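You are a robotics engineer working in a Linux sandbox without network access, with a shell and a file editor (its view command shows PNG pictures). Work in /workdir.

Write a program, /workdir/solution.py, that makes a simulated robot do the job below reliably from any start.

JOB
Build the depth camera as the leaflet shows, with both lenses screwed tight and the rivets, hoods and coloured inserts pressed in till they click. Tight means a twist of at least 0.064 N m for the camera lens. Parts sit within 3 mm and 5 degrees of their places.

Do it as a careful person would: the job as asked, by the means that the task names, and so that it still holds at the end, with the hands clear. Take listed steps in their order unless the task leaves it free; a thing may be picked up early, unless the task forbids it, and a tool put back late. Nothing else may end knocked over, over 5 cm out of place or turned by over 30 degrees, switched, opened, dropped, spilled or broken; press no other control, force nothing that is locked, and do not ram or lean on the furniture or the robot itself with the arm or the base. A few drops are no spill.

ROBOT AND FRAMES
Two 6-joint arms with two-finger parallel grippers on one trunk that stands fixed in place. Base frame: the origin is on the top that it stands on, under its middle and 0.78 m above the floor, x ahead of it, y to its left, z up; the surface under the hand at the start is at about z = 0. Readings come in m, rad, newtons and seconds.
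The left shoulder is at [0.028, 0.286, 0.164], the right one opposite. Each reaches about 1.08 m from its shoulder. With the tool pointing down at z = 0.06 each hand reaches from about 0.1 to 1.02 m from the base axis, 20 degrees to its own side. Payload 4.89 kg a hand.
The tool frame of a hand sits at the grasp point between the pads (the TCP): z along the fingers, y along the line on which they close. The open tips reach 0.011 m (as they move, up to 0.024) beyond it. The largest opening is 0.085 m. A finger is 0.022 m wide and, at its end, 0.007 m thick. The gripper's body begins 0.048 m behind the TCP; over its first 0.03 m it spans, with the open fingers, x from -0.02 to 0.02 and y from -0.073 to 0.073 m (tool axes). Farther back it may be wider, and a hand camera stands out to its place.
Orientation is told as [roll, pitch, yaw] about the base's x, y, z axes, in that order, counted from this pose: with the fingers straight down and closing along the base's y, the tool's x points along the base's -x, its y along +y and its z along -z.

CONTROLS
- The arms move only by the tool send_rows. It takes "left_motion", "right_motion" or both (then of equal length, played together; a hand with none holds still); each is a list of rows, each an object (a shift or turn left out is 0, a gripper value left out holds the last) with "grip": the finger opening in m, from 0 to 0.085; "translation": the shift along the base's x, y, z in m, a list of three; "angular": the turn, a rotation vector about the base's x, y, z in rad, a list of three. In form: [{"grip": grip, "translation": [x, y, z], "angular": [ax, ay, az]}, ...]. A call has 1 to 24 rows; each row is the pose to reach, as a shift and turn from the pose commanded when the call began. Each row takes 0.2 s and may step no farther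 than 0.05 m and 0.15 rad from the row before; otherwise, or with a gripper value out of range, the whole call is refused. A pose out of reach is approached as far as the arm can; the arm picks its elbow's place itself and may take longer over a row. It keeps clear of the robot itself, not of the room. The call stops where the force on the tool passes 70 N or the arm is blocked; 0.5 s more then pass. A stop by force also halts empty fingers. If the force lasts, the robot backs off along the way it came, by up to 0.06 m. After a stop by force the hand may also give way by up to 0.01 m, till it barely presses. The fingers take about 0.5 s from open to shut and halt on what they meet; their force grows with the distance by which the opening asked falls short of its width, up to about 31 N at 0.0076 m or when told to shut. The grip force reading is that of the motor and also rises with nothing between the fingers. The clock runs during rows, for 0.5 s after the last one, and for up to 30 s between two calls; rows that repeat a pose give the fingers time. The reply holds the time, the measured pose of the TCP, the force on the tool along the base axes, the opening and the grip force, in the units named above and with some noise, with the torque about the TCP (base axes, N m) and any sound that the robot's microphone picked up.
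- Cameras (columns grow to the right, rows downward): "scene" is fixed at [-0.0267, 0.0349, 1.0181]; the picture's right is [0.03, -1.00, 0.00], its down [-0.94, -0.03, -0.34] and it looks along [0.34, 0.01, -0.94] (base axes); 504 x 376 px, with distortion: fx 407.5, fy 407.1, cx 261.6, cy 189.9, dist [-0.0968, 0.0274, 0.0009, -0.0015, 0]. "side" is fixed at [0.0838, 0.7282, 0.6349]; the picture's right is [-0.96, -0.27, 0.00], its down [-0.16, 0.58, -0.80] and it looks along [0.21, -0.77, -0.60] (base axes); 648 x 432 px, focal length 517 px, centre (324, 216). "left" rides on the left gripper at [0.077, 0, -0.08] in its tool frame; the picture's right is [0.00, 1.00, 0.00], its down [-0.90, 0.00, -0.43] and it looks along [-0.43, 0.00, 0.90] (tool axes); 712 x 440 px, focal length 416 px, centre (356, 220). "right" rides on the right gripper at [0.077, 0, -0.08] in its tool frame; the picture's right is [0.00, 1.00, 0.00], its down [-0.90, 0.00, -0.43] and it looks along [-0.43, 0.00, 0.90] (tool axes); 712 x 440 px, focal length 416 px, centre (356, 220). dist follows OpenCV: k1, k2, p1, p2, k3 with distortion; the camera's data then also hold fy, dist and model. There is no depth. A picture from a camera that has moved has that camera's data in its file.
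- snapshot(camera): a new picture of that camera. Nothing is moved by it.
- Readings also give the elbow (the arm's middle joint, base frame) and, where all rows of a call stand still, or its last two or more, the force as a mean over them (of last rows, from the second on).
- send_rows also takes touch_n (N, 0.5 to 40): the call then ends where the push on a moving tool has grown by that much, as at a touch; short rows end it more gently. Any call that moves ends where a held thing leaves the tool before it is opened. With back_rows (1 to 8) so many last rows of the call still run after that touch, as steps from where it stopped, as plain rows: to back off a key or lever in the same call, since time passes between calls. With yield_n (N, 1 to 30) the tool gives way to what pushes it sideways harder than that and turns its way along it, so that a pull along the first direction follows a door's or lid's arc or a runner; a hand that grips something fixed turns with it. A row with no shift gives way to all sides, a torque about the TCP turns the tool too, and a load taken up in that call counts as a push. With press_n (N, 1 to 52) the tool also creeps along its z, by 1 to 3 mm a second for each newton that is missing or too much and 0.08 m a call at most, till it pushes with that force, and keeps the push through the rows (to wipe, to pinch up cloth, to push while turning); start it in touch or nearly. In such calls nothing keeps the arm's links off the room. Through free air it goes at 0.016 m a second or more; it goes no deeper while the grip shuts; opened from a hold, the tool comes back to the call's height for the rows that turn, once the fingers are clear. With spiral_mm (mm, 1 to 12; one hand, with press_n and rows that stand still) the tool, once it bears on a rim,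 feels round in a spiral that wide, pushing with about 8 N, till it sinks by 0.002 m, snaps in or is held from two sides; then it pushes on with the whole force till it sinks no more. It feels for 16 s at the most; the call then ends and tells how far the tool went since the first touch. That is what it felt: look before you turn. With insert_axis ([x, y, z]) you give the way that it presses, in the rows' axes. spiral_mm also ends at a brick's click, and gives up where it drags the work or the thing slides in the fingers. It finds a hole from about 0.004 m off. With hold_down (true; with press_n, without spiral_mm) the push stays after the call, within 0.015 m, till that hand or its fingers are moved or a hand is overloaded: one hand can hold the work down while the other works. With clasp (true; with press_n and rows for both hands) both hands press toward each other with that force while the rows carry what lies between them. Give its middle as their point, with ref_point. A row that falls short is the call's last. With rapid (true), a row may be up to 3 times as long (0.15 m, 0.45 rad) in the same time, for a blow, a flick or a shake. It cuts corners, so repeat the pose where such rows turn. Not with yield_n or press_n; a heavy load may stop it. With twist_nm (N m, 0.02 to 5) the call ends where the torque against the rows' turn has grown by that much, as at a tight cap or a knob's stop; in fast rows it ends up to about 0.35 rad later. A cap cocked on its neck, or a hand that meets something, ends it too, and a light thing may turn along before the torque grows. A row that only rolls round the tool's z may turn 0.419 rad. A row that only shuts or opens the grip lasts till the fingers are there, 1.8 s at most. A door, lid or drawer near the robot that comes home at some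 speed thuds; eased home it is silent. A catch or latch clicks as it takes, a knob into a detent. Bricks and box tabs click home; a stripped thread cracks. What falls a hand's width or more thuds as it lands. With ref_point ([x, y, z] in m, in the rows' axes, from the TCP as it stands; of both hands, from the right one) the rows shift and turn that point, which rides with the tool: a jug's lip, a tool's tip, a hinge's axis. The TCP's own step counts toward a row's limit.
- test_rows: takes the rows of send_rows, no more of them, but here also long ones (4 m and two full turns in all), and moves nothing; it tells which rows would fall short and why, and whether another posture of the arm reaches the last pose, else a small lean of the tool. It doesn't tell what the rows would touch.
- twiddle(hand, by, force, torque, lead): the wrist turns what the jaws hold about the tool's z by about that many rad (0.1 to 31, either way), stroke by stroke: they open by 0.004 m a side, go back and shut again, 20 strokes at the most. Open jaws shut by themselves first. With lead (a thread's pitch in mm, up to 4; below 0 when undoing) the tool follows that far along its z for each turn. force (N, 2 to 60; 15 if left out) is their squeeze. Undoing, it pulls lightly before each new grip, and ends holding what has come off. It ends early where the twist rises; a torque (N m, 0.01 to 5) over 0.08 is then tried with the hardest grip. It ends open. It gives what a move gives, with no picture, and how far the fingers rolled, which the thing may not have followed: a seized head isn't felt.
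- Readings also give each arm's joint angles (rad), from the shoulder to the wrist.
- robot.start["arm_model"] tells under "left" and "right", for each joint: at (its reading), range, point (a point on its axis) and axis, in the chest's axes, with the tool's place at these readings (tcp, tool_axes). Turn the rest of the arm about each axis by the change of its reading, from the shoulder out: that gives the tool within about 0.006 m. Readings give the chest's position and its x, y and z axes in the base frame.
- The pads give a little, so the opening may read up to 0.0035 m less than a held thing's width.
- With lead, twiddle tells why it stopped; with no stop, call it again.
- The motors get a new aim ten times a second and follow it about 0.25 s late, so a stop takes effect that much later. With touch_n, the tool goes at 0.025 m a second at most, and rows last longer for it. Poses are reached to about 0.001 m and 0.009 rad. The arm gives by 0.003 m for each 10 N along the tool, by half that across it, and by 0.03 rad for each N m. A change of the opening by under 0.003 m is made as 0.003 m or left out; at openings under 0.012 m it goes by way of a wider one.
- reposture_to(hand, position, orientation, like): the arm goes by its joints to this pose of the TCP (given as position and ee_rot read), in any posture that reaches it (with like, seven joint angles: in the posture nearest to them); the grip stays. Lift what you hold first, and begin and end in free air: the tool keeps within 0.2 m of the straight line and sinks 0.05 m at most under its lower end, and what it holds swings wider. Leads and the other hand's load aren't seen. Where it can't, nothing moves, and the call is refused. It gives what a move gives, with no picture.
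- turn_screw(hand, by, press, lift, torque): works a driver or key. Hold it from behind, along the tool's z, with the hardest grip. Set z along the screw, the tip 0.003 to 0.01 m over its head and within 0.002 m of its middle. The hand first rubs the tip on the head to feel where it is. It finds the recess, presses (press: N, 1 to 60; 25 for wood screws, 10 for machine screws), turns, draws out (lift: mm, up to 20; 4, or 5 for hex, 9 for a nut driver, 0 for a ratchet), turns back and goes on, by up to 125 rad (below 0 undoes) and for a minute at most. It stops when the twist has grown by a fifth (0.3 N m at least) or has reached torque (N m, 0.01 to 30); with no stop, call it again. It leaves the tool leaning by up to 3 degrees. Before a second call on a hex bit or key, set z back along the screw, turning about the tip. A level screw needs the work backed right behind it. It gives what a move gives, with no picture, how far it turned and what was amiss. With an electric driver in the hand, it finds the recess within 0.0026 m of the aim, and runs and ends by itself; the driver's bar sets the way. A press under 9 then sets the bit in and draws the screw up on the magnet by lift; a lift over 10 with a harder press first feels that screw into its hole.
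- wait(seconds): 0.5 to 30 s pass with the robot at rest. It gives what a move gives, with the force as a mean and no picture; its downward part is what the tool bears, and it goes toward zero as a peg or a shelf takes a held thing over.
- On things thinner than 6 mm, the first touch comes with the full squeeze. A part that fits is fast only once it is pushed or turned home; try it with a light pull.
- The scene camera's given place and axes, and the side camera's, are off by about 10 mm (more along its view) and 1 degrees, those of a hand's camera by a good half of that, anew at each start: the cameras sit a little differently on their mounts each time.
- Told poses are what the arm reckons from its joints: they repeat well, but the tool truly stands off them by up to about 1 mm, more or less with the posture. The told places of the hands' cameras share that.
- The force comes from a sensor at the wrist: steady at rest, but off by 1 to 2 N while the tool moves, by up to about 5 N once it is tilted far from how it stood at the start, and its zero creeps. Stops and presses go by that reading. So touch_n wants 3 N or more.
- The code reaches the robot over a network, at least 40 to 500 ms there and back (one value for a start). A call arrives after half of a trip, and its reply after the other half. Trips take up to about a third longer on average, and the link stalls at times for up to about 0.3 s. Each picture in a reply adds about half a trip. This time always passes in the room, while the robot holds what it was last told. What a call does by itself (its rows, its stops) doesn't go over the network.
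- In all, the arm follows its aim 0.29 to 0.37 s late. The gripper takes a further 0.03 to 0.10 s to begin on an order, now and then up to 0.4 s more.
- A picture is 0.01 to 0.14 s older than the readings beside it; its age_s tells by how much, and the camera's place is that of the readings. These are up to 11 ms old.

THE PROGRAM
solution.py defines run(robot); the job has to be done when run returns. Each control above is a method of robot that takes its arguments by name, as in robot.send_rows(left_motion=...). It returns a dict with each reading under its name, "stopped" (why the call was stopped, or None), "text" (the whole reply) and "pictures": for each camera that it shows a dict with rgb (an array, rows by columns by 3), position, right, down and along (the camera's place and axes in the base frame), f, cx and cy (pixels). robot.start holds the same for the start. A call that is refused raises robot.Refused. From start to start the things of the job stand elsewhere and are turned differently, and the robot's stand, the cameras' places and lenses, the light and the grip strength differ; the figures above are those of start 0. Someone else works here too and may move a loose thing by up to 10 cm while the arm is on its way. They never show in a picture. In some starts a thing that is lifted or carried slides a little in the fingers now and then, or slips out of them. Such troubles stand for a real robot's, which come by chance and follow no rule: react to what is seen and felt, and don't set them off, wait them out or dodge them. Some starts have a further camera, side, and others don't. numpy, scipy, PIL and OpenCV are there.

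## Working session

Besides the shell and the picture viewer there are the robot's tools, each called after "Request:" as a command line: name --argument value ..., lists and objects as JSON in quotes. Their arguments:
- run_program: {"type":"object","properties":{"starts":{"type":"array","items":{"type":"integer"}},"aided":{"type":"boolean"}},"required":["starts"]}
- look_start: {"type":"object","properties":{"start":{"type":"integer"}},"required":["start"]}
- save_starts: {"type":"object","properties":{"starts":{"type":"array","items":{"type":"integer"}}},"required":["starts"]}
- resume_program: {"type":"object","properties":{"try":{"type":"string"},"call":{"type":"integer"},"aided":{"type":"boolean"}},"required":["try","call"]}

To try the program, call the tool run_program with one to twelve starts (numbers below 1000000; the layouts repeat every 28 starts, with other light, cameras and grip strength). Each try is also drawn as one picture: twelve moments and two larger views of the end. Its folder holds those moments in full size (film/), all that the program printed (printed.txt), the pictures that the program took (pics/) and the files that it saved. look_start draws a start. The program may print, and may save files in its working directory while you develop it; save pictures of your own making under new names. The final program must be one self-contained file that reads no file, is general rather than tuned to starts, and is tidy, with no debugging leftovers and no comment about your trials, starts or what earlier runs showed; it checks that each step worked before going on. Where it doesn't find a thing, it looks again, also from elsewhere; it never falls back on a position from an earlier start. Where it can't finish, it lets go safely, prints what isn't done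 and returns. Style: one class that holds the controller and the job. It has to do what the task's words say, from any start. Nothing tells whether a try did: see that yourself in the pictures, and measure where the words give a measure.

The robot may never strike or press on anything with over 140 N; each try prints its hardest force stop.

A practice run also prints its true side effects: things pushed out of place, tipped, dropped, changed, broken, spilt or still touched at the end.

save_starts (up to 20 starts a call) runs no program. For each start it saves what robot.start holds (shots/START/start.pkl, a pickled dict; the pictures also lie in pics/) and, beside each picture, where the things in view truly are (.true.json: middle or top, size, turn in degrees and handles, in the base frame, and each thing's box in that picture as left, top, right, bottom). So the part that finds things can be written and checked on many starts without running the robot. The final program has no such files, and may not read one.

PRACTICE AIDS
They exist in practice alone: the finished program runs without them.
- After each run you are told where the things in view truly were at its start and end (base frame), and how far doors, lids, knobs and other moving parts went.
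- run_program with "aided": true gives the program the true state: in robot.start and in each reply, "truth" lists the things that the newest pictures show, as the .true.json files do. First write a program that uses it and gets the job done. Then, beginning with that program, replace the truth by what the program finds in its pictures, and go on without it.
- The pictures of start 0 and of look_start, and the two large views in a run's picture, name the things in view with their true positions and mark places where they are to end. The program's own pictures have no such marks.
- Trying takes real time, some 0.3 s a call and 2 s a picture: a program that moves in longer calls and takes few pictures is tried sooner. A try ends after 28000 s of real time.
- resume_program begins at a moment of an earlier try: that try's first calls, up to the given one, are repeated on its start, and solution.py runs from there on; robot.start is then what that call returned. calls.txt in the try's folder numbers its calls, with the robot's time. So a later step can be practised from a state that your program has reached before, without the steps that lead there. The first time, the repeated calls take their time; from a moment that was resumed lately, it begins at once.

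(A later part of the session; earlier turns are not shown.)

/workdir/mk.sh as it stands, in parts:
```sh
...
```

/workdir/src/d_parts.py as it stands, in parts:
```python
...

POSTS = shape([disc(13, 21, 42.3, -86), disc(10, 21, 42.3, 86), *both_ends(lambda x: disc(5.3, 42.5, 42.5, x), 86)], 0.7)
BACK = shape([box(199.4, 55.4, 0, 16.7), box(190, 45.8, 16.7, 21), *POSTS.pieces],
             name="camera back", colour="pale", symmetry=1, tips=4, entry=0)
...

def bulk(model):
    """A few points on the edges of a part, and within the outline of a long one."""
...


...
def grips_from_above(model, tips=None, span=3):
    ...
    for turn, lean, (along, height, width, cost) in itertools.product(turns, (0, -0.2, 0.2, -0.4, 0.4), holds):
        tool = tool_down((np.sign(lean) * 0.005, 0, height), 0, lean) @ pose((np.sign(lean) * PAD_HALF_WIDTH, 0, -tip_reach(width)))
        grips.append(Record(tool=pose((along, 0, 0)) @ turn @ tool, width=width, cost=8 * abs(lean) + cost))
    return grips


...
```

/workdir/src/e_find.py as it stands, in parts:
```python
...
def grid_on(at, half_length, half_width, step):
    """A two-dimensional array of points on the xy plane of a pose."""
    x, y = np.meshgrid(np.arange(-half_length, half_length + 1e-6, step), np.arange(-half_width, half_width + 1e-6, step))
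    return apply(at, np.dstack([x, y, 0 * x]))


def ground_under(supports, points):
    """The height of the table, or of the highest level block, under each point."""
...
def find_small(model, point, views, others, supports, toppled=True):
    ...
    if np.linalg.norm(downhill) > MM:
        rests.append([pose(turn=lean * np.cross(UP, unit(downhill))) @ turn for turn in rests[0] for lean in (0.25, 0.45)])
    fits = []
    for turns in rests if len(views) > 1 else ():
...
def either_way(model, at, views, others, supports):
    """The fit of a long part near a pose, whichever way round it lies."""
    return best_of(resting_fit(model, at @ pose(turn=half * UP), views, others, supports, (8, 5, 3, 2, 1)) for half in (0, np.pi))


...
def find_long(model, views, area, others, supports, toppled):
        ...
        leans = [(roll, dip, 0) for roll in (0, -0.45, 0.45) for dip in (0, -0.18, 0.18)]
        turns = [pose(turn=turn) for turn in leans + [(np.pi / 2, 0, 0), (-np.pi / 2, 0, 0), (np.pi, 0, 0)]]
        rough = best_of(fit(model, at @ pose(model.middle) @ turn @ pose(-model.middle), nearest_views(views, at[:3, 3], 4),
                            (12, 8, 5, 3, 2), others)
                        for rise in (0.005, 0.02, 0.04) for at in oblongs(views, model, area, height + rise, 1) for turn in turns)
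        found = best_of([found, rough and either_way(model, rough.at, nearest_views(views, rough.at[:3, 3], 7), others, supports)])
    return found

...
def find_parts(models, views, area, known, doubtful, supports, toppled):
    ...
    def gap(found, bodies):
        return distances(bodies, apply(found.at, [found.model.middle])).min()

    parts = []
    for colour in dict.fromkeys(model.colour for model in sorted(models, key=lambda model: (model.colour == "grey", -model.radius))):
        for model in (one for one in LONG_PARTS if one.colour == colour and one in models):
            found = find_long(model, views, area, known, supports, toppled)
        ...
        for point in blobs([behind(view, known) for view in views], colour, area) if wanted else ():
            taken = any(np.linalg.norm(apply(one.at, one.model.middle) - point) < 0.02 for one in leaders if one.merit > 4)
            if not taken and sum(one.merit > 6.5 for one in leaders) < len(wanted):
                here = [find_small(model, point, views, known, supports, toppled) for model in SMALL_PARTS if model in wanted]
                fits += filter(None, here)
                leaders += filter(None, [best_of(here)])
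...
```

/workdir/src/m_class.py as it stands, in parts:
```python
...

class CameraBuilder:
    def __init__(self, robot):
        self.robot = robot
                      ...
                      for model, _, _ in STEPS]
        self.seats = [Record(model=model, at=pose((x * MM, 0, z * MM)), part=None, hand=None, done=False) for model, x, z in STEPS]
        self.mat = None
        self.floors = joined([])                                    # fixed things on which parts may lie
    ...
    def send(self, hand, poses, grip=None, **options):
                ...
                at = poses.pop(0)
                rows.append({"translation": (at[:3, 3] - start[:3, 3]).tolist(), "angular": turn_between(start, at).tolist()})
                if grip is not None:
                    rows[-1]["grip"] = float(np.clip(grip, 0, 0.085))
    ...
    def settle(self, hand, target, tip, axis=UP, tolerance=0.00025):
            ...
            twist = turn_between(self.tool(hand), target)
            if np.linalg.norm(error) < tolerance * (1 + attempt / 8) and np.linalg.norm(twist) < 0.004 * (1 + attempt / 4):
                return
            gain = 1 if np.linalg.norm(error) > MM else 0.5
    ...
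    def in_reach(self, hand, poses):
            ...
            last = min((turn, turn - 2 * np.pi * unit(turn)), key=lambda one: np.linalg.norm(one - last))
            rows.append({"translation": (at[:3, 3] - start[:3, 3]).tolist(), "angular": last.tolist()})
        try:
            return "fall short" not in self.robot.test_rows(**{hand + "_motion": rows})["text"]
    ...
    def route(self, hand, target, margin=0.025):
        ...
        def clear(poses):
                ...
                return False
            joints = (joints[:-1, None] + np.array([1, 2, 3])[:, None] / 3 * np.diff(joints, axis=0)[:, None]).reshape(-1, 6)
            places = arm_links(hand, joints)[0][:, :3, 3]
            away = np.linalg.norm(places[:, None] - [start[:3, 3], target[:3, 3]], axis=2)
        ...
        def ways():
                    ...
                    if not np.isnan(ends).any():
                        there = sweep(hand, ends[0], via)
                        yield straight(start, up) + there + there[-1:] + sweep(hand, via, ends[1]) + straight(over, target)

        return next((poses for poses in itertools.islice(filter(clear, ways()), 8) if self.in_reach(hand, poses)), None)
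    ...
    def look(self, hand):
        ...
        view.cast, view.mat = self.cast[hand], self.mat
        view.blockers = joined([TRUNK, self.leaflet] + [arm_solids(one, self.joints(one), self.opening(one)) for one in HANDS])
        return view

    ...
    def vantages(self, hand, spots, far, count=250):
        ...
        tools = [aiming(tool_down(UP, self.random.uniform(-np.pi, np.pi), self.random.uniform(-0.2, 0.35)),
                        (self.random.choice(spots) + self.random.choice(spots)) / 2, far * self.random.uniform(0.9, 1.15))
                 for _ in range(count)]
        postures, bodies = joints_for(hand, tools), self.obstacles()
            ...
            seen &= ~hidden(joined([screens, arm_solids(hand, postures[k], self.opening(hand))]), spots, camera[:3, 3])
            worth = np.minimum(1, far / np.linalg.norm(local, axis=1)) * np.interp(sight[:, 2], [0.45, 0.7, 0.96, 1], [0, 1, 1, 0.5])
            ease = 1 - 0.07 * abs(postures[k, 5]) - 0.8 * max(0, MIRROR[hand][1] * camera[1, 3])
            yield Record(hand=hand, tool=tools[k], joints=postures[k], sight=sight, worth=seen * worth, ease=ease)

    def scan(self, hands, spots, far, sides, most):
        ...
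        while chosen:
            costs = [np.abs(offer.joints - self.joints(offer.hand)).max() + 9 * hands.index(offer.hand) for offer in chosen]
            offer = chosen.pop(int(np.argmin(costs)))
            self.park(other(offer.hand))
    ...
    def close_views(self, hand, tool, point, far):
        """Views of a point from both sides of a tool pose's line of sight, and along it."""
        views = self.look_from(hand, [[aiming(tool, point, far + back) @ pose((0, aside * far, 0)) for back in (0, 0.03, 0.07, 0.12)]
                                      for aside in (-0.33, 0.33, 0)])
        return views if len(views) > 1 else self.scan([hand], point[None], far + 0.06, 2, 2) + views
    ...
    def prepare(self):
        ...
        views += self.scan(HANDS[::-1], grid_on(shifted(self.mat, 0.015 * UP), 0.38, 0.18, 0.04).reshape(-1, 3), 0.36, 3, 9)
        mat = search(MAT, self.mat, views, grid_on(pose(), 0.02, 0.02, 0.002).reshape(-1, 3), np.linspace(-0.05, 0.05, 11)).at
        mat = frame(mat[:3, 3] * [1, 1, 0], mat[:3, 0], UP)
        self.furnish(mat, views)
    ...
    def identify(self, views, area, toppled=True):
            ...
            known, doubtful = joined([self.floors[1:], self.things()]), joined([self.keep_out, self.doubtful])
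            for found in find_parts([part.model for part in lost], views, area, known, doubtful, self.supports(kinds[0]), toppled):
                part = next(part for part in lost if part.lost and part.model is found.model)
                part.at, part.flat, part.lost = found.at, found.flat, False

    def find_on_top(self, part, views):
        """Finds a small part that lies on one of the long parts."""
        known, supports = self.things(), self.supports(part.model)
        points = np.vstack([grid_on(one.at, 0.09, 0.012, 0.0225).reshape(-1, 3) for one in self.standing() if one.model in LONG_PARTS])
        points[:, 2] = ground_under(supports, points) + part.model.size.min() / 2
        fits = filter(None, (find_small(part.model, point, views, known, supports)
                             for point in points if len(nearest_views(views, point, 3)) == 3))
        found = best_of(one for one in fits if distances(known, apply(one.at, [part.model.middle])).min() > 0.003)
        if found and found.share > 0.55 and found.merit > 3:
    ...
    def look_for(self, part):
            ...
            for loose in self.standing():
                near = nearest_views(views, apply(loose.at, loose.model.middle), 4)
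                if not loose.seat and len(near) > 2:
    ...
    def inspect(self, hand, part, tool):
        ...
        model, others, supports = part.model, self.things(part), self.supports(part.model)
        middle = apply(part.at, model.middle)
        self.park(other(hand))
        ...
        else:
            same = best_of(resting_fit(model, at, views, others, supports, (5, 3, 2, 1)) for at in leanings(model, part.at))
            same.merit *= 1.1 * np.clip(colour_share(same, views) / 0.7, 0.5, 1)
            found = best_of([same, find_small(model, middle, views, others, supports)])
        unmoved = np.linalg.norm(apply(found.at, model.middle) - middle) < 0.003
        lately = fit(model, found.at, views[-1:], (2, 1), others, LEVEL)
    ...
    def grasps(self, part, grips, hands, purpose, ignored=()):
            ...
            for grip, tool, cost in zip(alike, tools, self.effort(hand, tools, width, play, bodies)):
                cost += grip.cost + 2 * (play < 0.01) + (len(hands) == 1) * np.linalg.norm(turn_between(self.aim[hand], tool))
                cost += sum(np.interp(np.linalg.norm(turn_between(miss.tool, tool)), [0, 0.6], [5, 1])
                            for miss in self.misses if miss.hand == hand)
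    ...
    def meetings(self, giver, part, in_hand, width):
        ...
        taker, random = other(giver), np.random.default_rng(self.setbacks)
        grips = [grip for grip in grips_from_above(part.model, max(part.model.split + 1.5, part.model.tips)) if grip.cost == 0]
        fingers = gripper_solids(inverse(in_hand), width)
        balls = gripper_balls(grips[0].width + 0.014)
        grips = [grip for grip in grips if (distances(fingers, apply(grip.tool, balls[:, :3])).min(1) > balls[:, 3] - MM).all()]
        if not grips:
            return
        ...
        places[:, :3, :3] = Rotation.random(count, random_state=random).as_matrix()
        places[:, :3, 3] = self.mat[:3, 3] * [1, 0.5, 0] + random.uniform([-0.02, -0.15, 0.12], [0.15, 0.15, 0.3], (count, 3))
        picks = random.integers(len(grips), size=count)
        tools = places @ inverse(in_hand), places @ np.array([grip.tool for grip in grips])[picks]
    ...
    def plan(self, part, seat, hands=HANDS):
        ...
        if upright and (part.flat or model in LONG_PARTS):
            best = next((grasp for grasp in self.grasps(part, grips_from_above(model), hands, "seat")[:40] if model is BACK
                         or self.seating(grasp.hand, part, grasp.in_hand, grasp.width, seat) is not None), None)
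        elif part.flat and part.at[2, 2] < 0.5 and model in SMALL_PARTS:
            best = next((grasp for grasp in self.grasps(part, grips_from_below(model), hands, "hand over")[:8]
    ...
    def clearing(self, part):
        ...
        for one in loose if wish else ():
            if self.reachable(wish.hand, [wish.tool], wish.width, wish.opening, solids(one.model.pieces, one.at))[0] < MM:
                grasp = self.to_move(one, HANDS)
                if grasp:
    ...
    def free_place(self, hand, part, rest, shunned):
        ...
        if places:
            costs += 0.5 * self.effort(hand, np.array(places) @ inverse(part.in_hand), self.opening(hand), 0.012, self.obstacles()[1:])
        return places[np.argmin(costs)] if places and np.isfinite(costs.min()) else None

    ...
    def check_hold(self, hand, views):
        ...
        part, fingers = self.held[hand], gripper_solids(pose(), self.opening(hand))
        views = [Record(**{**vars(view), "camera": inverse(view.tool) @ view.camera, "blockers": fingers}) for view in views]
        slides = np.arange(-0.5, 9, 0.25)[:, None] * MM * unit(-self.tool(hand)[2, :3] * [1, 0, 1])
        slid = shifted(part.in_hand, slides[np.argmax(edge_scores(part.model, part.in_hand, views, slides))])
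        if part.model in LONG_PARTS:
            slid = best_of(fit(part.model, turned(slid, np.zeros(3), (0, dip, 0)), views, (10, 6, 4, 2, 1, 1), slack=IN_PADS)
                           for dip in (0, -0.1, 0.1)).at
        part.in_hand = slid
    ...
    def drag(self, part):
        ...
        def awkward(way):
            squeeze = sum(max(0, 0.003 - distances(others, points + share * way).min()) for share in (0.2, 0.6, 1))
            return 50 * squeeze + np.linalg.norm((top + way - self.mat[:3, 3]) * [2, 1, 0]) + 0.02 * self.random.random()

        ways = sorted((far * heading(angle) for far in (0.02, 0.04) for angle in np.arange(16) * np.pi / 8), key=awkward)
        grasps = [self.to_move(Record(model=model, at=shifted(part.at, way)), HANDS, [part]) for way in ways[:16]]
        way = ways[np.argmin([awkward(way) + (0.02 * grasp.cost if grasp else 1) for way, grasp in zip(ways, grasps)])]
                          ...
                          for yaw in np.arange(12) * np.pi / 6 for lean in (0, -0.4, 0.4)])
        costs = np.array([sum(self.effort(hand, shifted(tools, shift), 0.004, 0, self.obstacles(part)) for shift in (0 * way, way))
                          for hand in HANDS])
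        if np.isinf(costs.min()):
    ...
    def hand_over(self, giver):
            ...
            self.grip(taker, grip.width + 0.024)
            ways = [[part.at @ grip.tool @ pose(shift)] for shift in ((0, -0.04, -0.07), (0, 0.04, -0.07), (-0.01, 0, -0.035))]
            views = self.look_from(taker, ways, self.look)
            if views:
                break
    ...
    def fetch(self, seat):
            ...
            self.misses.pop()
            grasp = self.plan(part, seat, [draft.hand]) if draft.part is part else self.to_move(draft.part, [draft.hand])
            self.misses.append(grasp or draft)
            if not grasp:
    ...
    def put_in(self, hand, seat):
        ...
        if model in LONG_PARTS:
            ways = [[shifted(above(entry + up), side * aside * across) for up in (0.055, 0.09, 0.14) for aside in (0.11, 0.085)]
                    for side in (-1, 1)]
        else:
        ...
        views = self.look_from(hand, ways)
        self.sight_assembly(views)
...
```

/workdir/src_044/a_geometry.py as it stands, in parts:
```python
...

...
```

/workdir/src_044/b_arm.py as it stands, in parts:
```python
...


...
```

```bash
cd /workdir; cp -r src src_046; cat > e1.py <<'E'
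from ed import edit
import re
edit('src/b_arm.py',
('''        pieces += [box(22, 7, tip - 38, tip, 0, side * (half + 3.5)), box(16, 6, tip - 40, tip - 6, 0, side * (half + 10)),
                   box(34, 30, -60, tip - 40, 0, side * (half + 17)), box(32, 36, -92, -40, 0, side * (49 + half / 4))]
''','''        pieces += [box(22, 7, tip - 38, tip, 0, side * (half + 3.5)),
                   box(16, 6, tip - 40, tip - 6, 0, side * (half + 10)),
                   box(34, 30, -60, tip - 40, 0, side * (half + 17)),
                   box(32, 36, -92, -40, 0, side * (49 + half / 4))]
'''),
('''/ MM + 20)], frame(start[0], np.ones(3), (end - start)[0]))
            for start''','''/ MM + 20)],
                   frame(start[0], np.ones(3), (end - start)[0])) for start'''))
edit('src/d_parts.py',
('''42.3, 86), *both_ends(lambda x: disc(5.3''','''42.3, 86),
               *both_ends(lambda x: disc(5.3'''),
('''        tool = tool_down((np.sign(lean) * 0.005, 0, height), 0, lean) @ pose((np.sign(lean) * PAD_HALF_WIDTH, 0, -tip_reach(width)))
''','''        tool = tool_down((np.sign(lean) * 0.005, 0, height), 0, lean)
        tool = tool @ pose((np.sign(lean) * PAD_HALF_WIDTH, 0, -tip_reach(width)))
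'''),
('''def bulk(model):''','''def middle_of(thing):
    """The middle of a part, or of a fit of one."""
    return apply(thing.at, thing.model.middle)


def bulk(model):'''))
edit('src/e_find.py',
('''    x, y = np.meshgrid(np.arange(-half_length, half_length + 1e-6, step), np.arange(-half_width, half_width + 1e-6, step))
    return apply(at, np.dstack([x, y, 0 * x]))
''','''    x, y = np.meshgrid(*(np.arange(-half, half + 1e-6, step) for half in (half_length, half_width)))
    return apply(at, np.dstack([x, y, 0 * x]))


def spots_on(at, half_length, half_width, step):
    """The points of such a grid in a row."""
    return grid_on(at, half_length, half_width, step).reshape(-1, 3)
'''),
('''        rests.append([pose(turn=lean * np.cross(UP, unit(downhill))) @ turn for turn in rests[0] for lean in (0.25, 0.45)])
''','''        hinge = np.cross(UP, unit(downhill))
        rests.append([pose(turn=lean * hinge) @ turn for turn in rests[0] for lean in (0.25, 0.45)])
'''),
('''supports, (8, 5, 3, 2, 1)) for half in (0, np.pi))''','''supports, (8, 5, 3, 2, 1))
                   for half in (0, np.pi))'''),
('''        turns = [pose(turn=turn) for turn in leans + [(np.pi / 2, 0, 0), (-np.pi / 2, 0, 0), (np.pi, 0, 0)]]
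        rough = best_of(fit(model, at @ pose(model.middle) @ turn @ pose(-model.middle), nearest_views(views, at[:3, 3], 4),
                            (12, 8, 5, 3, 2), others)
                        for rise in (0.005, 0.02, 0.04) for at in oblongs(views, model, area, height + rise, 1) for turn in turns)
        found = best_of([found, rough and either_way(model, rough.at, nearest_views(views, rough.at[:3, 3], 7), others, supports)])
''','''        rolls = [(np.pi / 2, 0, 0), (-np.pi / 2, 0, 0), (np.pi, 0, 0)]
        turns = [turned(pose(), model.middle, turn) for turn in leans + rolls]
        raised = [at for rise in (0.005, 0.02, 0.04) for at in oblongs(views, model, area, height + rise, 1)]
        rough = best_of(fit(model, at @ turn, nearest_views(views, at[:3, 3], 4), (12, 8, 5, 3, 2), others)
                        for at in raised for turn in turns)
        if rough:
            near = nearest_views(views, rough.at[:3, 3], 7)
            found = best_of([found, either_way(model, rough.at, near, others, supports)])
'''),
('''    for colour in dict.fromkeys(model.colour for model in sorted(models, key=lambda model: (model.colour == "grey", -model.radius))):
''','''    plainest_first = sorted(models, key=lambda model: (model.colour == "grey", -model.radius))
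    for colour in dict.fromkeys(model.colour for model in plainest_first):
'''),
('apply(one.at, one.model.middle)','middle_of(one)'),
('distances(bodies, apply(found.at, [found.model.middle]))','distances(bodies, middle_of(found)[None])'),
('''                here = [find_small(model, point, views, known, supports, toppled) for model in SMALL_PARTS if model in wanted]
''','''                here = [find_small(model, point, views, known, supports, toppled) for model in dict.fromkeys(wanted)]
'''))
edit('src/m_class.py',
('''part=None, hand=None, done=False) for model, x, z in STEPS]''','''part=None, hand=None, done=False)
                      for model, x, z in STEPS]'''),
('''                rows.append({"translation": (at[:3, 3] - start[:3, 3]).tolist(), "angular": turn_between(start, at).tolist()})
''','''                rows.append(row_to(start, at, turn_between(start, at)))
'''),
('''            rows.append({"translation": (at[:3, 3] - start[:3, 3]).tolist(), "angular": last.tolist()})
''','''            rows.append(row_to(start, at, last))
'''),
('''class CameraBuilder:
''','''def row_to(start, end, turn):
    return {"translation": (end[:3, 3] - start[:3, 3]).tolist(), "angular": turn.tolist()}


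class CameraBuilder:
    """Drives the two arms, keeps track of the parts, and works through the leaflet."""

'''),
('''            if np.linalg.norm(error) < tolerance * (1 + attempt / 8) and np.linalg.norm(twist) < 0.004 * (1 + attempt / 4):
''','''            if np.linalg.norm(error) < tolerance * (1 + attempt / 8) and np.linalg.norm(twist) < 0.001 * (4 + attempt):
'''),
('''            joints = (joints[:-1, None] + np.array([1, 2, 3])[:, None] / 3 * np.diff(joints, axis=0)[:, None]).reshape(-1, 6)
''','''            thirds = np.array([1, 2, 3])[:, None] / 3 * np.diff(joints, axis=0)[:, None]
            joints = (joints[:-1, None] + thirds).reshape(-1, 6)
'''),
('''                        there = sweep(hand, ends[0], via)
                        yield straight(start, up) + there + there[-1:] + sweep(hand, via, ends[1]) + straight(over, target)
''','''                        there, onward = sweep(hand, ends[0], via), sweep(hand, via, ends[1])
                        yield straight(start, up) + there + there[-1:] + onward + straight(over, target)
'''),
('''        view.blockers = joined([TRUNK, self.leaflet] + [arm_solids(one, self.joints(one), self.opening(one)) for one in HANDS])
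''','''        arms = [arm_solids(one, self.joints(one), self.opening(one)) for one in HANDS]
        view.blockers = joined([TRUNK, self.leaflet, *arms])
'''),
('''self.random.choice(spots)) / 2, far * self.random.uniform(0.9, 1.15))
                 for _ in range(count)]''','''self.random.choice(spots)) / 2,
                        far * self.random.uniform(0.9, 1.15)) for _ in range(count)]'''),
('''            worth = np.minimum(1, far / np.linalg.norm(local, axis=1)) * np.interp(sight[:, 2], [0.45, 0.7, 0.96, 1], [0, 1, 1, 0.5])
''','''            worth = np.minimum(1, far / np.linalg.norm(local, axis=1))
            worth *= np.interp(sight[:, 2], [0.45, 0.7, 0.96, 1], [0, 1, 1, 0.5])
'''),
('''            costs = [np.abs(offer.joints - self.joints(offer.hand)).max() + 9 * hands.index(offer.hand) for offer in chosen]
''','''            costs = [np.abs(one.joints - self.joints(one.hand)).max() + 9 * hands.index(one.hand) for one in chosen]
'''),
('''pose((0, aside * far, 0)) for back in (0, 0.03, 0.07, 0.12)]
                                      for aside''','''pose((0, aside * far, 0))
                                       for back in (0, 0.03, 0.07, 0.12)] for aside'''),
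('''    def find_on_top''','''    def find_on_top'''),
('''        mat = search(MAT, self.mat, views, grid_on(pose(), 0.02, 0.02, 0.002).reshape(-1, 3), np.linspace(-0.05, 0.05, 11)).at
''','''        mat = search(MAT, self.mat, views, spots_on(pose(), 0.02, 0.02, 0.002), np.linspace(-0.05, 0.05, 11)).at
'''),
('''            for found in find_parts([part.model for part in lost], views, area, known, doubtful, self.supports(kinds[0]), toppled):
''','''            models = [part.model for part in lost]
            for found in find_parts(models, views, area, known, doubtful, self.supports(kinds[0]), toppled):
'''),
('''        points = np.vstack([grid_on(one.at, 0.09, 0.012, 0.0225).reshape(-1, 3) for one in self.standing() if one.model in LONG_PARTS])
''','''        long = [one for one in self.standing() if one.model in LONG_PARTS]
        points = np.vstack([spots_on(one.at, 0.09, 0.012, 0.0225) for one in long])
'''),
('''supports, (5, 3, 2, 1)) for at in leanings(model, part.at))''','''supports, (5, 3, 2, 1))
                           for at in leanings(model, part.at))'''),
('''                cost += grip.cost + 2 * (play < 0.01) + (len(hands) == 1) * np.linalg.norm(turn_between(self.aim[hand], tool))
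''','''                cost += grip.cost + 2 * (play < 0.01) + (len(hands) == 1) * angle_to(self.aim[hand], tool)
'''),
('''        grips = [grip for grip in grips_from_above(part.model, max(part.model.split + 1.5, part.model.tips)) if grip.cost == 0]
''','''        grips = grips_from_above(part.model, max(part.model.split + 1.5, part.model.tips))
'''),
('''        grips = [grip for grip in grips if (distances(fingers, apply(grip.tool, balls[:, :3])).min(1) > balls[:, 3] - MM).all()]
''','''        grips = [grip for grip in grips if grip.cost == 0
                 and (distances(fingers, apply(grip.tool, balls[:, :3])).min(1) > balls[:, 3] - MM).all()]
'''),
('''        places[:, :3, 3] = self.mat[:3, 3] * [1, 0.5, 0] + random.uniform([-0.02, -0.15, 0.12], [0.15, 0.15, 0.3], (count, 3))
''','''        places[:, :3, 3] = random.uniform([-0.02, -0.15, 0.12], [0.15, 0.15, 0.3], (count, 3))
        places[:, :3, 3] += self.mat[:3, 3] * [1, 0.5, 0]
'''),
('''hands, "seat")[:40] if model is BACK
                         or self.seating(grasp.hand, part, grasp.in_hand, grasp.width, seat) is not None), None)''',
'''hands, "seat")[:40]
                         if model is BACK
                         or self.seating(grasp.hand, part, grasp.in_hand, grasp.width, seat) is not None), None)'''),
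('''            if self.reachable(wish.hand, [wish.tool], wish.width, wish.opening, solids(one.model.pieces, one.at))[0] < MM:
''','''            bodies = solids(one.model.pieces, one.at)
            if self.reachable(wish.hand, [wish.tool], wish.width, wish.opening, bodies)[0] < MM:
'''),
('''            costs += 0.5 * self.effort(hand, np.array(places) @ inverse(part.in_hand), self.opening(hand), 0.012, self.obstacles()[1:])
''','''            tools = np.array(places) @ inverse(part.in_hand)
            costs += 0.5 * self.effort(hand, tools, self.opening(hand), 0.012, self.obstacles()[1:])
'''),
('''"blockers": fingers}) for view in views]''','''"blockers": fingers})
                 for view in views]'''),
('''            slid = best_of(fit(part.model, turned(slid, np.zeros(3), (0, dip, 0)), views, (10, 6, 4, 2, 1, 1), slack=IN_PADS)
''','''            slid = best_of(fit(part.model, pose(turn=(0, dip, 0)) @ slid, views, (10, 6, 4, 2, 1, 1), slack=IN_PADS)
'''),
('''            return 50 * squeeze + np.linalg.norm((top + way - self.mat[:3, 3]) * [2, 1, 0]) + 0.02 * self.random.random()
''','''            remote = np.linalg.norm((top + way - self.mat[:3, 3]) * [2, 1, 0])
            return 50 * squeeze + remote + 0.02 * self.random.random()
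'''),
('''        ways = sorted((far * heading(angle) for far in (0.02, 0.04) for angle in np.arange(16) * np.pi / 8), key=awkward)
''','''        ways = sorted((far * heading(k * np.pi / 8) for far in (0.02, 0.04) for k in range(16)), key=awkward)
'''),
('''self.obstacles(part)) for shift in (0 * way, way))
                          for hand in HANDS])''','''self.obstacles(part))
                              for shift in (0 * way, way)) for hand in HANDS])'''),
('''            ways = [[part.at @ grip.tool @ pose(shift)] for shift in ((0, -0.04, -0.07), (0, 0.04, -0.07), (-0.01, 0, -0.035))]
            views = self.look_from(taker, ways, self.look)
''','''            shifts = (0, -0.04, -0.07), (0, 0.04, -0.07), (-0.01, 0, -0.035)
            views = self.look_from(taker, [[part.at @ grip.tool @ pose(shift)] for shift in shifts], self.look)
'''),
('''            grasp = self.plan(part, seat, [draft.hand]) if draft.part is part else self.to_move(draft.part, [draft.hand])
''','''            hands = [draft.hand]
            grasp = self.plan(part, seat, hands) if draft.part is part else self.to_move(draft.part, hands)
'''),
('''for up in (0.055, 0.09, 0.14) for aside in (0.11, 0.085)]
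                    for side''','''for up in (0.055, 0.09, 0.14)
                     for aside in (0.11, 0.085)] for side'''),
('''for up in (0.035, 0.06, 0.09)] for aside in (-0.05, 0.05, 0)]''','''for up in (0.035, 0.06, 0.09)]
                    for aside in (-0.05, 0.05, 0)]'''),
('''            found = find_near(model, part.at, views, self.things(part), FREE)
            found = best_of(fit(model, found.at @ pose(turn=half * UP), views, (2, 1), self.things(part)) for half in (0, np.pi))
            rises = apply(found.at, [[x, y, 0] for x in (-0.1, 0.1) for y in (-0.02, 0.02)])[:, 2] - MAT.height - seat.at[2, 3]
            in_line = angle_between(found.at[:3, 0], part.at[:3, 0]) < 0.1 and np.abs(found.at - part.at)[:2, 3].max() < 0.003
            seated = rises.max() < 0.0035 and (model is BACK or angle_between(found.at[:3, 0], part.at[:3, 0]) < 0.5)
''','''            others = self.things(part)
            found = find_near(model, part.at, views, others, FREE)
            found = best_of(fit(model, found.at @ pose(turn=half * UP), views, (2, 1), others) for half in (0, np.pi))
            corners = apply(found.at, [[x, y, 0] for x in (-0.1, 0.1) for y in (-0.02, 0.02)])
            rises, askew = corners[:, 2] - MAT.height - seat.at[2, 3], angle_between(found.at[:3, 0], part.at[:3, 0])
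            in_line = askew < 0.1 and np.abs(found.at - part.at)[:2, 3].max() < 0.003
            seated = rises.max() < 0.0035 and (model is BACK or askew < 0.5)
'''),
('''                self.press_on(hand, apply(found.at, [end, 0, model.pieces[model is BOARD][[2, 5]].sum()]), 0.0, [6], self.clicks)
''','''                face = model.pieces[1 if model is BOARD else 0]
                self.press_on(hand, apply(found.at, [end, 0, face[2] + face[5]]), 0.0, [6], self.clicks)
'''),
('''"""Presses on a point of the assembly with the fingertips, harder each time, till more than so many clicks are heard."""''',
 '''"""Presses the fingertips on a point, harder each time, till more than so many clicks have been heard."""'''),
('''np.linalg.norm(turn_between(self.aim[hand], tool)) for tool in tools]''','''angle_to(self.aim[hand], tool) for tool in tools]'''),
('''        self.press_on(seat.hand, apply(part.at, model.height * UP), 0.026 if model is HOOD else 0.0, (18, 34, 50, 52), seat.clicks)
''','''        opening = 0.026 if model is HOOD else 0.0
        self.press_on(seat.hand, apply(part.at, model.height * UP), opening, (18, 34, 50, 52), seat.clicks)
'''),
('''                   if room[start:start + count + 1].all() and np.abs(np.diff(rolls[start:start + count + 1])).max() < 0.3]''',
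'''                   if room[start:start + count + 1].all()
                   and np.abs(np.diff(rolls[start:start + count + 1])).max() < 0.3]'''))
edit('src/a_geometry.py',('''def angle_between(''','''def angle_to(a, b):
    """How far one pose is turned from another."""
    return np.linalg.norm(turn_between(a, b))


def angle_between('''))
for f in ('src/e_find.py','src/m_class.py'):
    s=open(f).read()
    head,tail=(s.split('def ground_under',1) if 'e_find' in f else ('',s))
    tail=re.sub(r'grid_on\(((?:[^()]|\([^()]*\))*)\)\.reshape\(-1, 3\)',r'spots_on(\1)',tail)
    tail=re.sub(r'np\.linalg\.norm\(turn_between\(((?:[^()]|\([^()]*\))*)\)\)',r'angle_to(\1)',tail)
    tail=tail.replace('apply(loose.at, loose.model.middle)','middle_of(loose)').replace('apply(part.at, model.middle)','middle_of(part)').replace('apply(one.at, [part.model.middle])','middle_of(one)[None]').replace('apply(found.at, model.middle)','middle_of(found)')
    open(f,'w').write(head+('def ground_under' if head else '')+tail)
E
python e1.py; python build.py; python names.py; for f in src/*.py; do awk -v f=$f 'length($0)>120{print f":"NR": "$0}' $f; done; grep -n "middle_of\|angle_to\|spots_on" src/*.py | wc -l; python treg.py 2 046_start114 046_start121 044_start109 044_start112
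```

```text
2019 lines
attrs? set()
24
044_start109 cpu 55 []
044_start112 cpu 47 ['status lens 4mm 51/92']
046_start114 cpu 43 []
046_start121 cpu 55 []
```

```bash
cd /workdir; sed -i 's/plainest_first/clearest_first/g' src/e_find.py; ./mk.sh
```

```text
2138 lines
```

Request:
run_program --starts '[122,123,124,125,126,127,128,129]' --aided true

```text
start 122: the program ran to its end; ended at 1645 s after 1068 calls; force stops 0; side effects: none; picture: runs/047_start122/film.png
truly, at the start (base frame, m): camera back middle [0.238, 0.058, 0.027], turned 61.0 degrees; circuit board middle [0.432, 0.102, 0.018], turned -90.0 degrees; image sensor middle [0.204, 0.236, 0.013], turned 75.0 degrees; image sensor middle [0.264, 0.311, 0.015], turned 105.0 degrees; dot projector middle [0.226, -0.132, 0.015], turned -159.0 degrees; heat sink middle [0.363, 0.109, 0.015], turned -154.0 degrees; camera cover middle [0.405, -0.135, 0.023], turned 178.0 degrees; push rivet middle [0.356, -0.049, 0.019], turned -82.0 degrees; camera lens middle [0.465, -0.274, 0.021], turned 106.0 degrees; lens hood middle [0.346, 0.043, 0.023], turned -97.0 degrees; push rivet middle [0.334, -0.071, 0.019], turned 178.0 degrees; camera lens middle [0.37, -0.285, 0.021], turned -13.0 degrees; lens hood middle [0.347, -0.358, 0.021], turned 39.0 degrees; projector window middle [0.3, 0.246, 0.014], turned 5.0 degrees; status lens middle [0.303, -0.29, 0.012], turned 48.0 degrees; letter a middle [0.64, -0.364, 0.072], turned -11.0 degrees
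truly, at the end (base frame, m): camera back middle [0.252, 0.073, 0.027], turned 89.0 degrees; circuit board middle [0.252, 0.073, 0.031], turned 89.0 degrees; image sensor middle [0.254, 0.124, 0.039], turned 179.0 degrees; image sensor middle [0.251, 0.021, 0.039], turned -1.0 degrees; dot projector middle [0.252, 0.057, 0.039], turned -70.0 degrees; heat sink middle [0.253, 0.089, 0.039], turned -91.0 degrees; camera cover middle [0.253, 0.073, 0.041], turned 89.0 degrees; push rivet middle [0.254, 0.159, 0.053], turned -100.0 degrees; camera lens middle [0.252, 0.021, 0.065], turned -155.0 degrees; lens hood middle [0.252, 0.021, 0.07], turned -9.0 degrees; push rivet middle [0.251, -0.013, 0.053], turned 4.0 degrees; camera lens middle [0.254, 0.125, 0.065], turned -135.0 degrees; lens hood middle [0.254, 0.125, 0.07], turned 126.0 degrees; projector window middle [0.252, 0.057, 0.057], turned 95.0 degrees; status lens middle [0.253, 0.089, 0.057], turned -9.0 degrees
Setback: the camera lens is not where it was
The depth camera is built.
cpu 120 MB 492

start 123: the program ran to its end; ended at 1747 s after 1171 calls; force stops 0; side effects: none; picture: runs/047_start123/film.png
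truly, at the start (base frame, m): camera back middle [0.1, 0.143, 0.025], turned 89.0 degrees; circuit board middle [0.328, 0.135, 0.018], turned -90.0 degrees; image sensor middle [0.261, 0.066, 0.015], turned -177.0 degrees; image sensor middle [0.169, 0.327, 0.015], turned 25.0 degrees; dot projector middle [0.236, -0.085, 0.015], turned 138.0 degrees; heat sink middle [0.269, 0.356, 0.012], turned 156.0 degrees; camera cover middle [0.326, -0.11, 0.023], turned -90.0 degrees; push rivet middle [0.192, -0.255, 0.014], turned 113.0 degrees; camera lens middle [0.16, -0.129, 0.021], turned -168.0 degrees; lens hood middle [0.203, 0.252, 0.023], turned -172.0 degrees; push rivet middle [0.216, -0.137, 0.014], turned -172.0 degrees; camera lens middle [0.378, -0.2, 0.015], turned 2.0 degrees; lens hood middle [0.336, -0.306, 0.023], turned 116.0 degrees; projector window middle [0.282, 0.304, 0.014], turned -70.0 degrees; status lens middle [0.125, -0.291, 0.012], turned 50.0 degrees; camera leaflet middle [0.475, 0.225, 0.133], turned -90.0 degrees
truly, at the end (base frame, m): camera back middle [0.166, 0.079, 0.027], turned 89.0 degrees; circuit board middle [0.165, 0.08, 0.031], turned 89.0 degrees; image sensor middle [0.166, 0.132, 0.039], turned -91.0 degrees; dot projector middle [0.165, 0.064, 0.039], turned -133.0 degrees; heat sink middle [0.166, 0.096, 0.039], turned -91.0 degrees; camera cover middle [0.166, 0.079, 0.041], turned 89.0 degrees; push rivet middle [0.165, -0.007, 0.053], turned 156.0 degrees; camera lens middle [0.165, 0.027, 0.065], turned -71.0 degrees; lens hood middle [0.167, 0.131, 0.07], turned -68.0 degrees; push rivet middle [0.167, 0.165, 0.053], turned 3.0 degrees; camera lens middle [0.167, 0.131, 0.065], turned 110.0 degrees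; lens hood middle [0.165, 0.027, 0.07], turned -155.0 degrees; projector window middle [0.166, 0.063, 0.057], turned -160.0 degrees; status lens middle [0.166, 0.095, 0.057], turned -5.0 degrees
Setback: the status lens is not where it was
Setback: the camera lens is not where it was
The depth camera is built.
cpu 147 MB 518

start 124: the program ran to its end; ended at 1683 s after 1060 calls; force stops 0; side effects: none; picture: runs/047_start124/film.png
truly, at the start (base frame, m): camera back middle [0.263, -0.145, 0.027], turned -87.0 degrees; circuit board middle [0.406, -0.017, 0.018], turned -87.0 degrees; image sensor middle [0.248, -0.315, 0.015], turned 69.0 degrees; image sensor middle [0.298, 0.135, 0.015], turned 92.0 degrees; dot projector middle [0.271, -0.009, 0.015], turned -97.0 degrees; heat sink middle [0.331, -0.038, 0.015], turned -125.0 degrees; camera cover middle [0.349, -0.184, 0.023], turned -87.0 degrees; push rivet middle [0.454, -0.455, 0.019], turned 13.0 degrees; camera lens middle [0.207, -0.382, 0.021], turned -174.0 degrees; lens hood middle [0.237, 0.143, 0.023], turned -24.0 degrees; push rivet middle [0.386, -0.475, 0.008], turned -104.0 degrees; camera lens middle [0.446, -0.309, 0.021], turned 15.0 degrees; lens hood middle [0.433, -0.225, 0.023], turned 87.0 degrees; projector window middle [0.349, 0.221, 0.008], turned 43.0 degrees; status lens middle [0.284, -0.397, 0.012], turned 25.0 degrees; camera leaflet middle [0.575, 0.075, 0.133], turned -90.0 degrees
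truly, at the end (base frame, m): camera back middle [0.245, -0.162, 0.027], turned 92.0 degrees; circuit board middle [0.245, -0.162, 0.031], turned 93.0 degrees; image sensor middle [0.247, -0.214, 0.039], turned -87.0 degrees; image sensor middle [0.243, -0.11, 0.039], turned 3.0 degrees; dot projector middle [0.245, -0.178, 0.039], turned 175.0 degrees; heat sink middle [0.244, -0.146, 0.039], turned 93.0 degrees; camera cover middle [0.245, -0.162, 0.041], turned 92.0 degrees; push rivet middle [0.241, -0.076, 0.053], turned 34.0 degrees; camera lens middle [0.242, -0.11, 0.065], turned 61.0 degrees; lens hood middle [0.247, -0.214, 0.07], turned -112.0 degrees; push rivet middle [0.249, -0.248, 0.053], turned -6.0 degrees; camera lens middle [0.247, -0.214, 0.065], turned -71.0 degrees; lens hood middle [0.242, -0.11, 0.07], turned 0.0 degrees; projector window middle [0.245, -0.178, 0.057], turned -45.0 degrees; status lens middle [0.244, -0.146, 0.057], turned -170.0 degrees
Setback: the circuit board does not go in
The depth camera is built.
cpu 132 MB 474

start 125: the program ran to its end; ended at 323 s after 175 calls; force stops 0; side effects: camera pcb is still touched; picture: runs/047_start125/film.png
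truly, at the start (base frame, m): camera back middle [0.269, -0.032, 0.027], turned -87.0 degrees; circuit board middle [0.382, 0.152, 0.018], turned -90.0 degrees; image sensor middle [0.229, 0.226, 0.015], turned -166.0 degrees; image sensor middle [0.33, 0.174, 0.015], turned 4.0 degrees; dot projector middle [0.297, 0.104, 0.015], turned 61.0 degrees; heat sink middle [0.178, 0.366, 0.014], turned 25.0 degrees; camera cover middle [0.382, -0.093, 0.023], turned -90.0 degrees; push rivet middle [0.126, -0.089, 0.008], turned 128.0 degrees; camera lens middle [0.233, -0.33, 0.014], turned -1.0 degrees; lens hood middle [0.365, 0.277, 0.023], turned 87.0 degrees; push rivet middle [0.188, -0.324, 0.008], turned 151.0 degrees; camera lens middle [0.192, 0.068, 0.021], turned 145.0 degrees; lens hood middle [0.403, -0.274, 0.023], turned 19.0 degrees; projector window middle [0.172, 0.224, 0.014], turned 175.0 degrees; status lens middle [0.293, -0.273, 0.012], turned -154.0 degrees; camera leaflet middle [0.525, 0.225, 0.133], turned -90.0 degrees
truly, at the end (base frame, m): camera back middle [0.288, -0.041, 0.027], turned -94.0 degrees; circuit board middle [0.062, 0.224, 0.616], turned -40.0 degrees; image sensor middle [0.229, 0.226, 0.015], turned -166.0 degrees; image sensor middle [0.33, 0.174, 0.015], turned 4.0 degrees; dot projector middle [0.297, 0.104, 0.015], turned 61.0 degrees; heat sink middle [0.178, 0.367, 0.013], turned 25.0 degrees; camera cover middle [0.382, -0.093, 0.023], turned -90.0 degrees; push rivet middle [0.126, -0.089, 0.008], turned 128.0 degrees; camera lens middle [0.233, -0.33, 0.014], turned -1.0 degrees; lens hood middle [0.365, 0.277, 0.023], turned 87.0 degrees; push rivet middle [0.188, -0.324, 0.008], turned 151.0 degrees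; camera lens middle [0.192, 0.068, 0.021], turned 145.0 degrees; lens hood middle [0.403, -0.274, 0.023], turned 19.0 degrees; projector window middle [0.172, 0.224, 0.014], turned 175.0 degrees; status lens middle [0.292, -0.271, 0.012], turned 125.0 degrees
Setback: the circuit board does not go in
Setback: the circuit board does not go in
Setback: no free place for the circuit board
Setback: no free place for the circuit board
Setback: no free place for the circuit board
Setback: no free place for the circuit board
Setback: no free place for the circuit board
Setback: no free place for the circuit board
Setback: no free place for the circuit board
Not done: circuit board, image sensor, image sensor, dot projector, heat sink, camera cover, push rivet, push rivet, projector window, status lens, camera lens, camera lens, lens hood, lens hood
cpu 83 MB 508

start 126: the program ran to its end; ended at 1398 s after 1017 calls; force stops 0; side effects: none; picture: runs/047_start126/film.png
truly, at the start (base frame, m): camera back middle [0.219, 0.031, 0.026], turned 60.0 degrees; circuit board middle [0.432, 0.152, 0.018], turned -90.0 degrees; image sensor middle [0.342, 0.056, 0.015], turned -83.0 degrees; image sensor middle [0.227, 0.303, 0.015], turned -147.0 degrees; dot projector middle [0.328, 0.353, 0.015], turned 114.0 degrees; heat sink middle [0.329, 0.234, 0.015], turned 14.0 degrees; camera cover middle [0.417, -0.108, 0.023], turned 73.0 degrees; push rivet middle [0.431, -0.259, 0.014], turned -106.0 degrees; camera lens middle [0.328, 0.01, 0.021], turned -16.0 degrees; lens hood middle [0.255, 0.221, 0.023], turned -121.0 degrees; push rivet middle [0.311, -0.145, 0.014], turned 174.0 degrees; camera lens middle [0.228, -0.257, 0.021],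 turned -12.0 degrees; lens hood middle [0.312, -0.221, 0.023], turned -94.0 degrees; projector window middle [0.356, 0.131, 0.014], turned 120.0 degrees; status lens middle [0.283, -0.306, 0.006], turned 14.0 degrees; letter r middle [0.641, -0.254, 0.072], turned -101.0 degrees
truly, at the end (base frame, m): camera back middle [0.253, 0.037, 0.027], turned -90.0 degrees; circuit board middle [0.252, 0.037, 0.031], turned -90.0 degrees; image sensor middle [0.252, 0.089, 0.039], turned -90.0 degrees; image sensor middle [0.253, -0.014, 0.039], turned -180.0 degrees; dot projector middle [0.253, 0.053, 0.039], turned 25.0 degrees; heat sink middle [0.252, 0.022, 0.039], turned -90.0 degrees; camera cover middle [0.252, 0.038, 0.041], turned -90.0 degrees; push rivet middle [0.253, -0.049, 0.053], turned -32.0 degrees; camera lens middle [0.252, 0.09, 0.065], turned -98.0 degrees; lens hood middle [0.253, -0.014, 0.07], turned 149.0 degrees; push rivet middle [0.252, 0.123, 0.053], turned -112.0 degrees; camera lens middle [0.253, -0.014, 0.065], turned 83.0 degrees; lens hood middle [0.252, 0.09, 0.07], turned 176.0 degrees; projector window middle [0.252, 0.054, 0.057], turned 30.0 degrees; status lens middle [0.252, 0.022, 0.057], turned 12.0 degrees
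Setback: the push rivet is not where it was
The depth camera is built.
cpu 109 MB 503

start 127: the program ran to its end; ended at 1596 s after 1115 calls; force stops 0; side effects: none; picture: runs/047_start127/film.png
truly, at the start (base frame, m): camera back middle [0.192, -0.083, 0.026], turned -172.0 degrees; circuit board middle [0.382, 0.002, 0.018], turned -90.0 degrees; image sensor middle [0.331, -0.084, 0.015], turned 58.0 degrees; image sensor middle [0.243, 0.138, 0.015], turned 163.0 degrees; dot projector middle [0.215, -0.219, 0.015], turned -85.0 degrees; heat sink middle [0.341, 0.156, 0.015], turned -26.0 degrees; camera cover middle [0.382, -0.243, 0.023], turned -90.0 degrees; push rivet middle [0.187, -0.36, 0.019], turned -29.0 degrees; camera lens middle [0.264, -0.24, 0.021], turned 21.0 degrees; lens hood middle [0.314, 0.015, 0.023], turned 1.0 degrees; push rivet middle [0.327, -0.286, 0.019], turned -7.0 degrees; camera lens middle [0.204, -0.283, 0.021], turned 44.0 degrees; lens hood middle [0.287, -0.162, 0.023], turned 113.0 degrees; projector window middle [0.219, 0.045, 0.014], turned -37.0 degrees; status lens middle [0.245, -0.405, 0.012], turned -12.0 degrees; letter r middle [0.591, -0.404, 0.072], turned -101.0 degrees
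truly, at the end (base frame, m): camera back middle [0.203, -0.085, 0.027], turned -90.0 degrees; circuit board middle [0.203, -0.085, 0.031], turned -90.0 degrees; image sensor middle [0.203, -0.138, 0.039], turned 180.0 degrees; image sensor middle [0.203, -0.034, 0.039], turned -90.0 degrees; dot projector middle [0.204, -0.069, 0.039], turned 5.0 degrees; heat sink middle [0.204, -0.101, 0.039], turned 90.0 degrees; camera cover middle [0.203, -0.085, 0.041], turned -91.0 degrees; push rivet middle [0.204, 0.001, 0.053], turned 105.0 degrees; camera lens middle [0.203, -0.137, 0.065], turned 105.0 degrees; lens hood middle [0.204, -0.033, 0.07], turned 90.0 degrees; push rivet middle [0.203, -0.171, 0.053], turned 23.0 degrees; camera lens middle [0.204, -0.033, 0.065], turned 92.0 degrees; lens hood middle [0.203, -0.137, 0.07], turned 21.0 degrees; projector window middle [0.203, -0.069, 0.057], turned -7.0 degrees; status lens middle [0.203, -0.101, 0.057], turned 7.0 degrees
Setback: the push rivet is not in the fingers
Setback: the push rivet is not in the fingers
The depth camera is built.
cpu 111 MB 475

start 128: the program ran to its end; ended at 1721 s after 1149 calls; force stops 0; side effects: none; picture: runs/047_start128/film.png
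truly, at the start (base frame, m): camera back middle [0.232, 0.032, 0.027], turned -90.0 degrees; circuit board middle [0.382, 0.152, 0.018], turned -90.0 degrees; image sensor middle [0.223, 0.309, 0.015], turned 50.0 degrees; image sensor middle [0.263, 0.37, 0.013], turned -14.0 degrees; dot projector middle [0.164, 0.024, 0.015], turned 159.0 degrees; heat sink middle [0.308, 0.267, 0.015], turned 122.0 degrees; camera cover middle [0.424, -0.121, 0.023], turned 102.0 degrees; push rivet middle [0.187, -0.318, 0.008], turned 1.0 degrees; camera lens middle [0.285, -0.108, 0.021], turned -24.0 degrees; lens hood middle [0.155, 0.094, 0.022], turned 133.0 degrees; push rivet middle [0.275, -0.249, 0.019], turned 7.0 degrees; camera lens middle [0.21, -0.095, 0.021], turned 92.0 degrees; lens hood middle [0.313, -0.292, 0.023], turned -77.0 degrees; projector window middle [0.315, 0.115, 0.014], turned -2.0 degrees; status lens middle [0.308, -0.188, 0.012], turned 58.0 degrees; letter r middle [0.591, -0.254, 0.072], turned -101.0 degrees
truly, at the end (base frame, m): camera back middle [0.243, 0.107, 0.027], turned 90.0 degrees; circuit board middle [0.244, 0.108, 0.031], turned 90.0 degrees; image sensor middle [0.244, 0.056, 0.039], turned 0.0 degrees; image sensor middle [0.243, 0.16, 0.039], turned 0.0 degrees; dot projector middle [0.243, 0.092, 0.039], turned -78.0 degrees; heat sink middle [0.244, 0.124, 0.039], turned 90.0 degrees; camera cover middle [0.244, 0.107, 0.041], turned 90.0 degrees; push rivet middle [0.243, 0.021, 0.053], turned -28.0 degrees; camera lens middle [0.244, 0.055, 0.065], turned 68.0 degrees; lens hood middle [0.244, 0.159, 0.07], turned 46.0 degrees; push rivet middle [0.243, 0.193, 0.053], turned -8.0 degrees; camera lens middle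 [0.244, 0.159, 0.065], turned 10.0 degrees; lens hood middle [0.244, 0.055, 0.07], turned 13.0 degrees; projector window middle [0.244, 0.091, 0.057], turned 87.0 degrees; status lens middle [0.244, 0.123, 0.057], turned -8.0 degrees
Setback: the circuit board is not in the fingers
Setback: the circuit board is not in the fingers
The depth camera is built.
cpu 129 MB 508

start 129: the program ran to its end; ended at 1547 s after 1089 calls; force stops 0; side effects: none; picture: runs/047_start129/film.png
truly, at the start (base frame, m): camera back middle [0.219, -0.053, 0.026], turned -62.0 degrees; circuit board middle [0.432, 0.102, 0.018], turned -90.0 degrees; image sensor middle [0.269, 0.247, 0.015], turned -77.0 degrees; image sensor middle [0.336, 0.195, 0.015], turned 161.0 degrees; dot projector middle [0.415, 0.335, 0.009], turned -6.0 degrees; heat sink middle [0.202, 0.269, 0.011], turned -172.0 degrees; camera cover middle [0.444, -0.164, 0.023], turned 90.0 degrees; push rivet middle [0.309, -0.342, 0.014], turned -64.0 degrees; camera lens middle [0.371, -0.128, 0.021], turned -163.0 degrees; lens hood middle [0.34, 0.245, 0.023], turned -159.0 degrees; push rivet middle [0.349, -0.077, 0.014], turned -42.0 degrees; camera lens middle [0.361, -0.248, 0.021], turned -114.0 degrees; lens hood middle [0.213, -0.214, 0.023], turned 21.0 degrees; projector window middle [0.382, 0.11, 0.014], turned 19.0 degrees; status lens middle [0.306, -0.217, 0.012], turned 110.0 degrees; letter r middle [0.641, -0.304, 0.072], turned -101.0 degrees
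truly, at the end (base frame, m): camera back middle [0.262, -0.053, 0.027], turned 90.0 degrees; circuit board middle [0.262, -0.053, 0.031], turned 90.0 degrees; image sensor middle [0.261, -0.105, 0.039], turned 0.0 degrees; image sensor middle [0.262, -0.001, 0.039], turned 0.0 degrees; dot projector middle [0.262, -0.069, 0.039], turned 147.0 degrees; heat sink middle [0.262, -0.037, 0.039], turned 90.0 degrees; camera cover middle [0.262, -0.053, 0.041], turned 90.0 degrees; push rivet middle [0.261, -0.139, 0.053], turned 34.0 degrees; camera lens middle [0.262, -0.105, 0.065], turned -74.0 degrees; lens hood middle [0.262, -0.001, 0.07], turned -68.0 degrees; push rivet middle [0.262, 0.033, 0.053], turned -5.0 degrees; camera lens middle [0.262, -0.001, 0.065], turned 159.0 degrees; lens hood middle [0.262, -0.105, 0.07], turned 111.0 degrees; projector window middle [0.262, -0.069, 0.057], turned 125.0 degrees; status lens middle [0.262, -0.037, 0.057], turned 21.0 degrees
The depth camera is built.
cpu 120 MB 482
```

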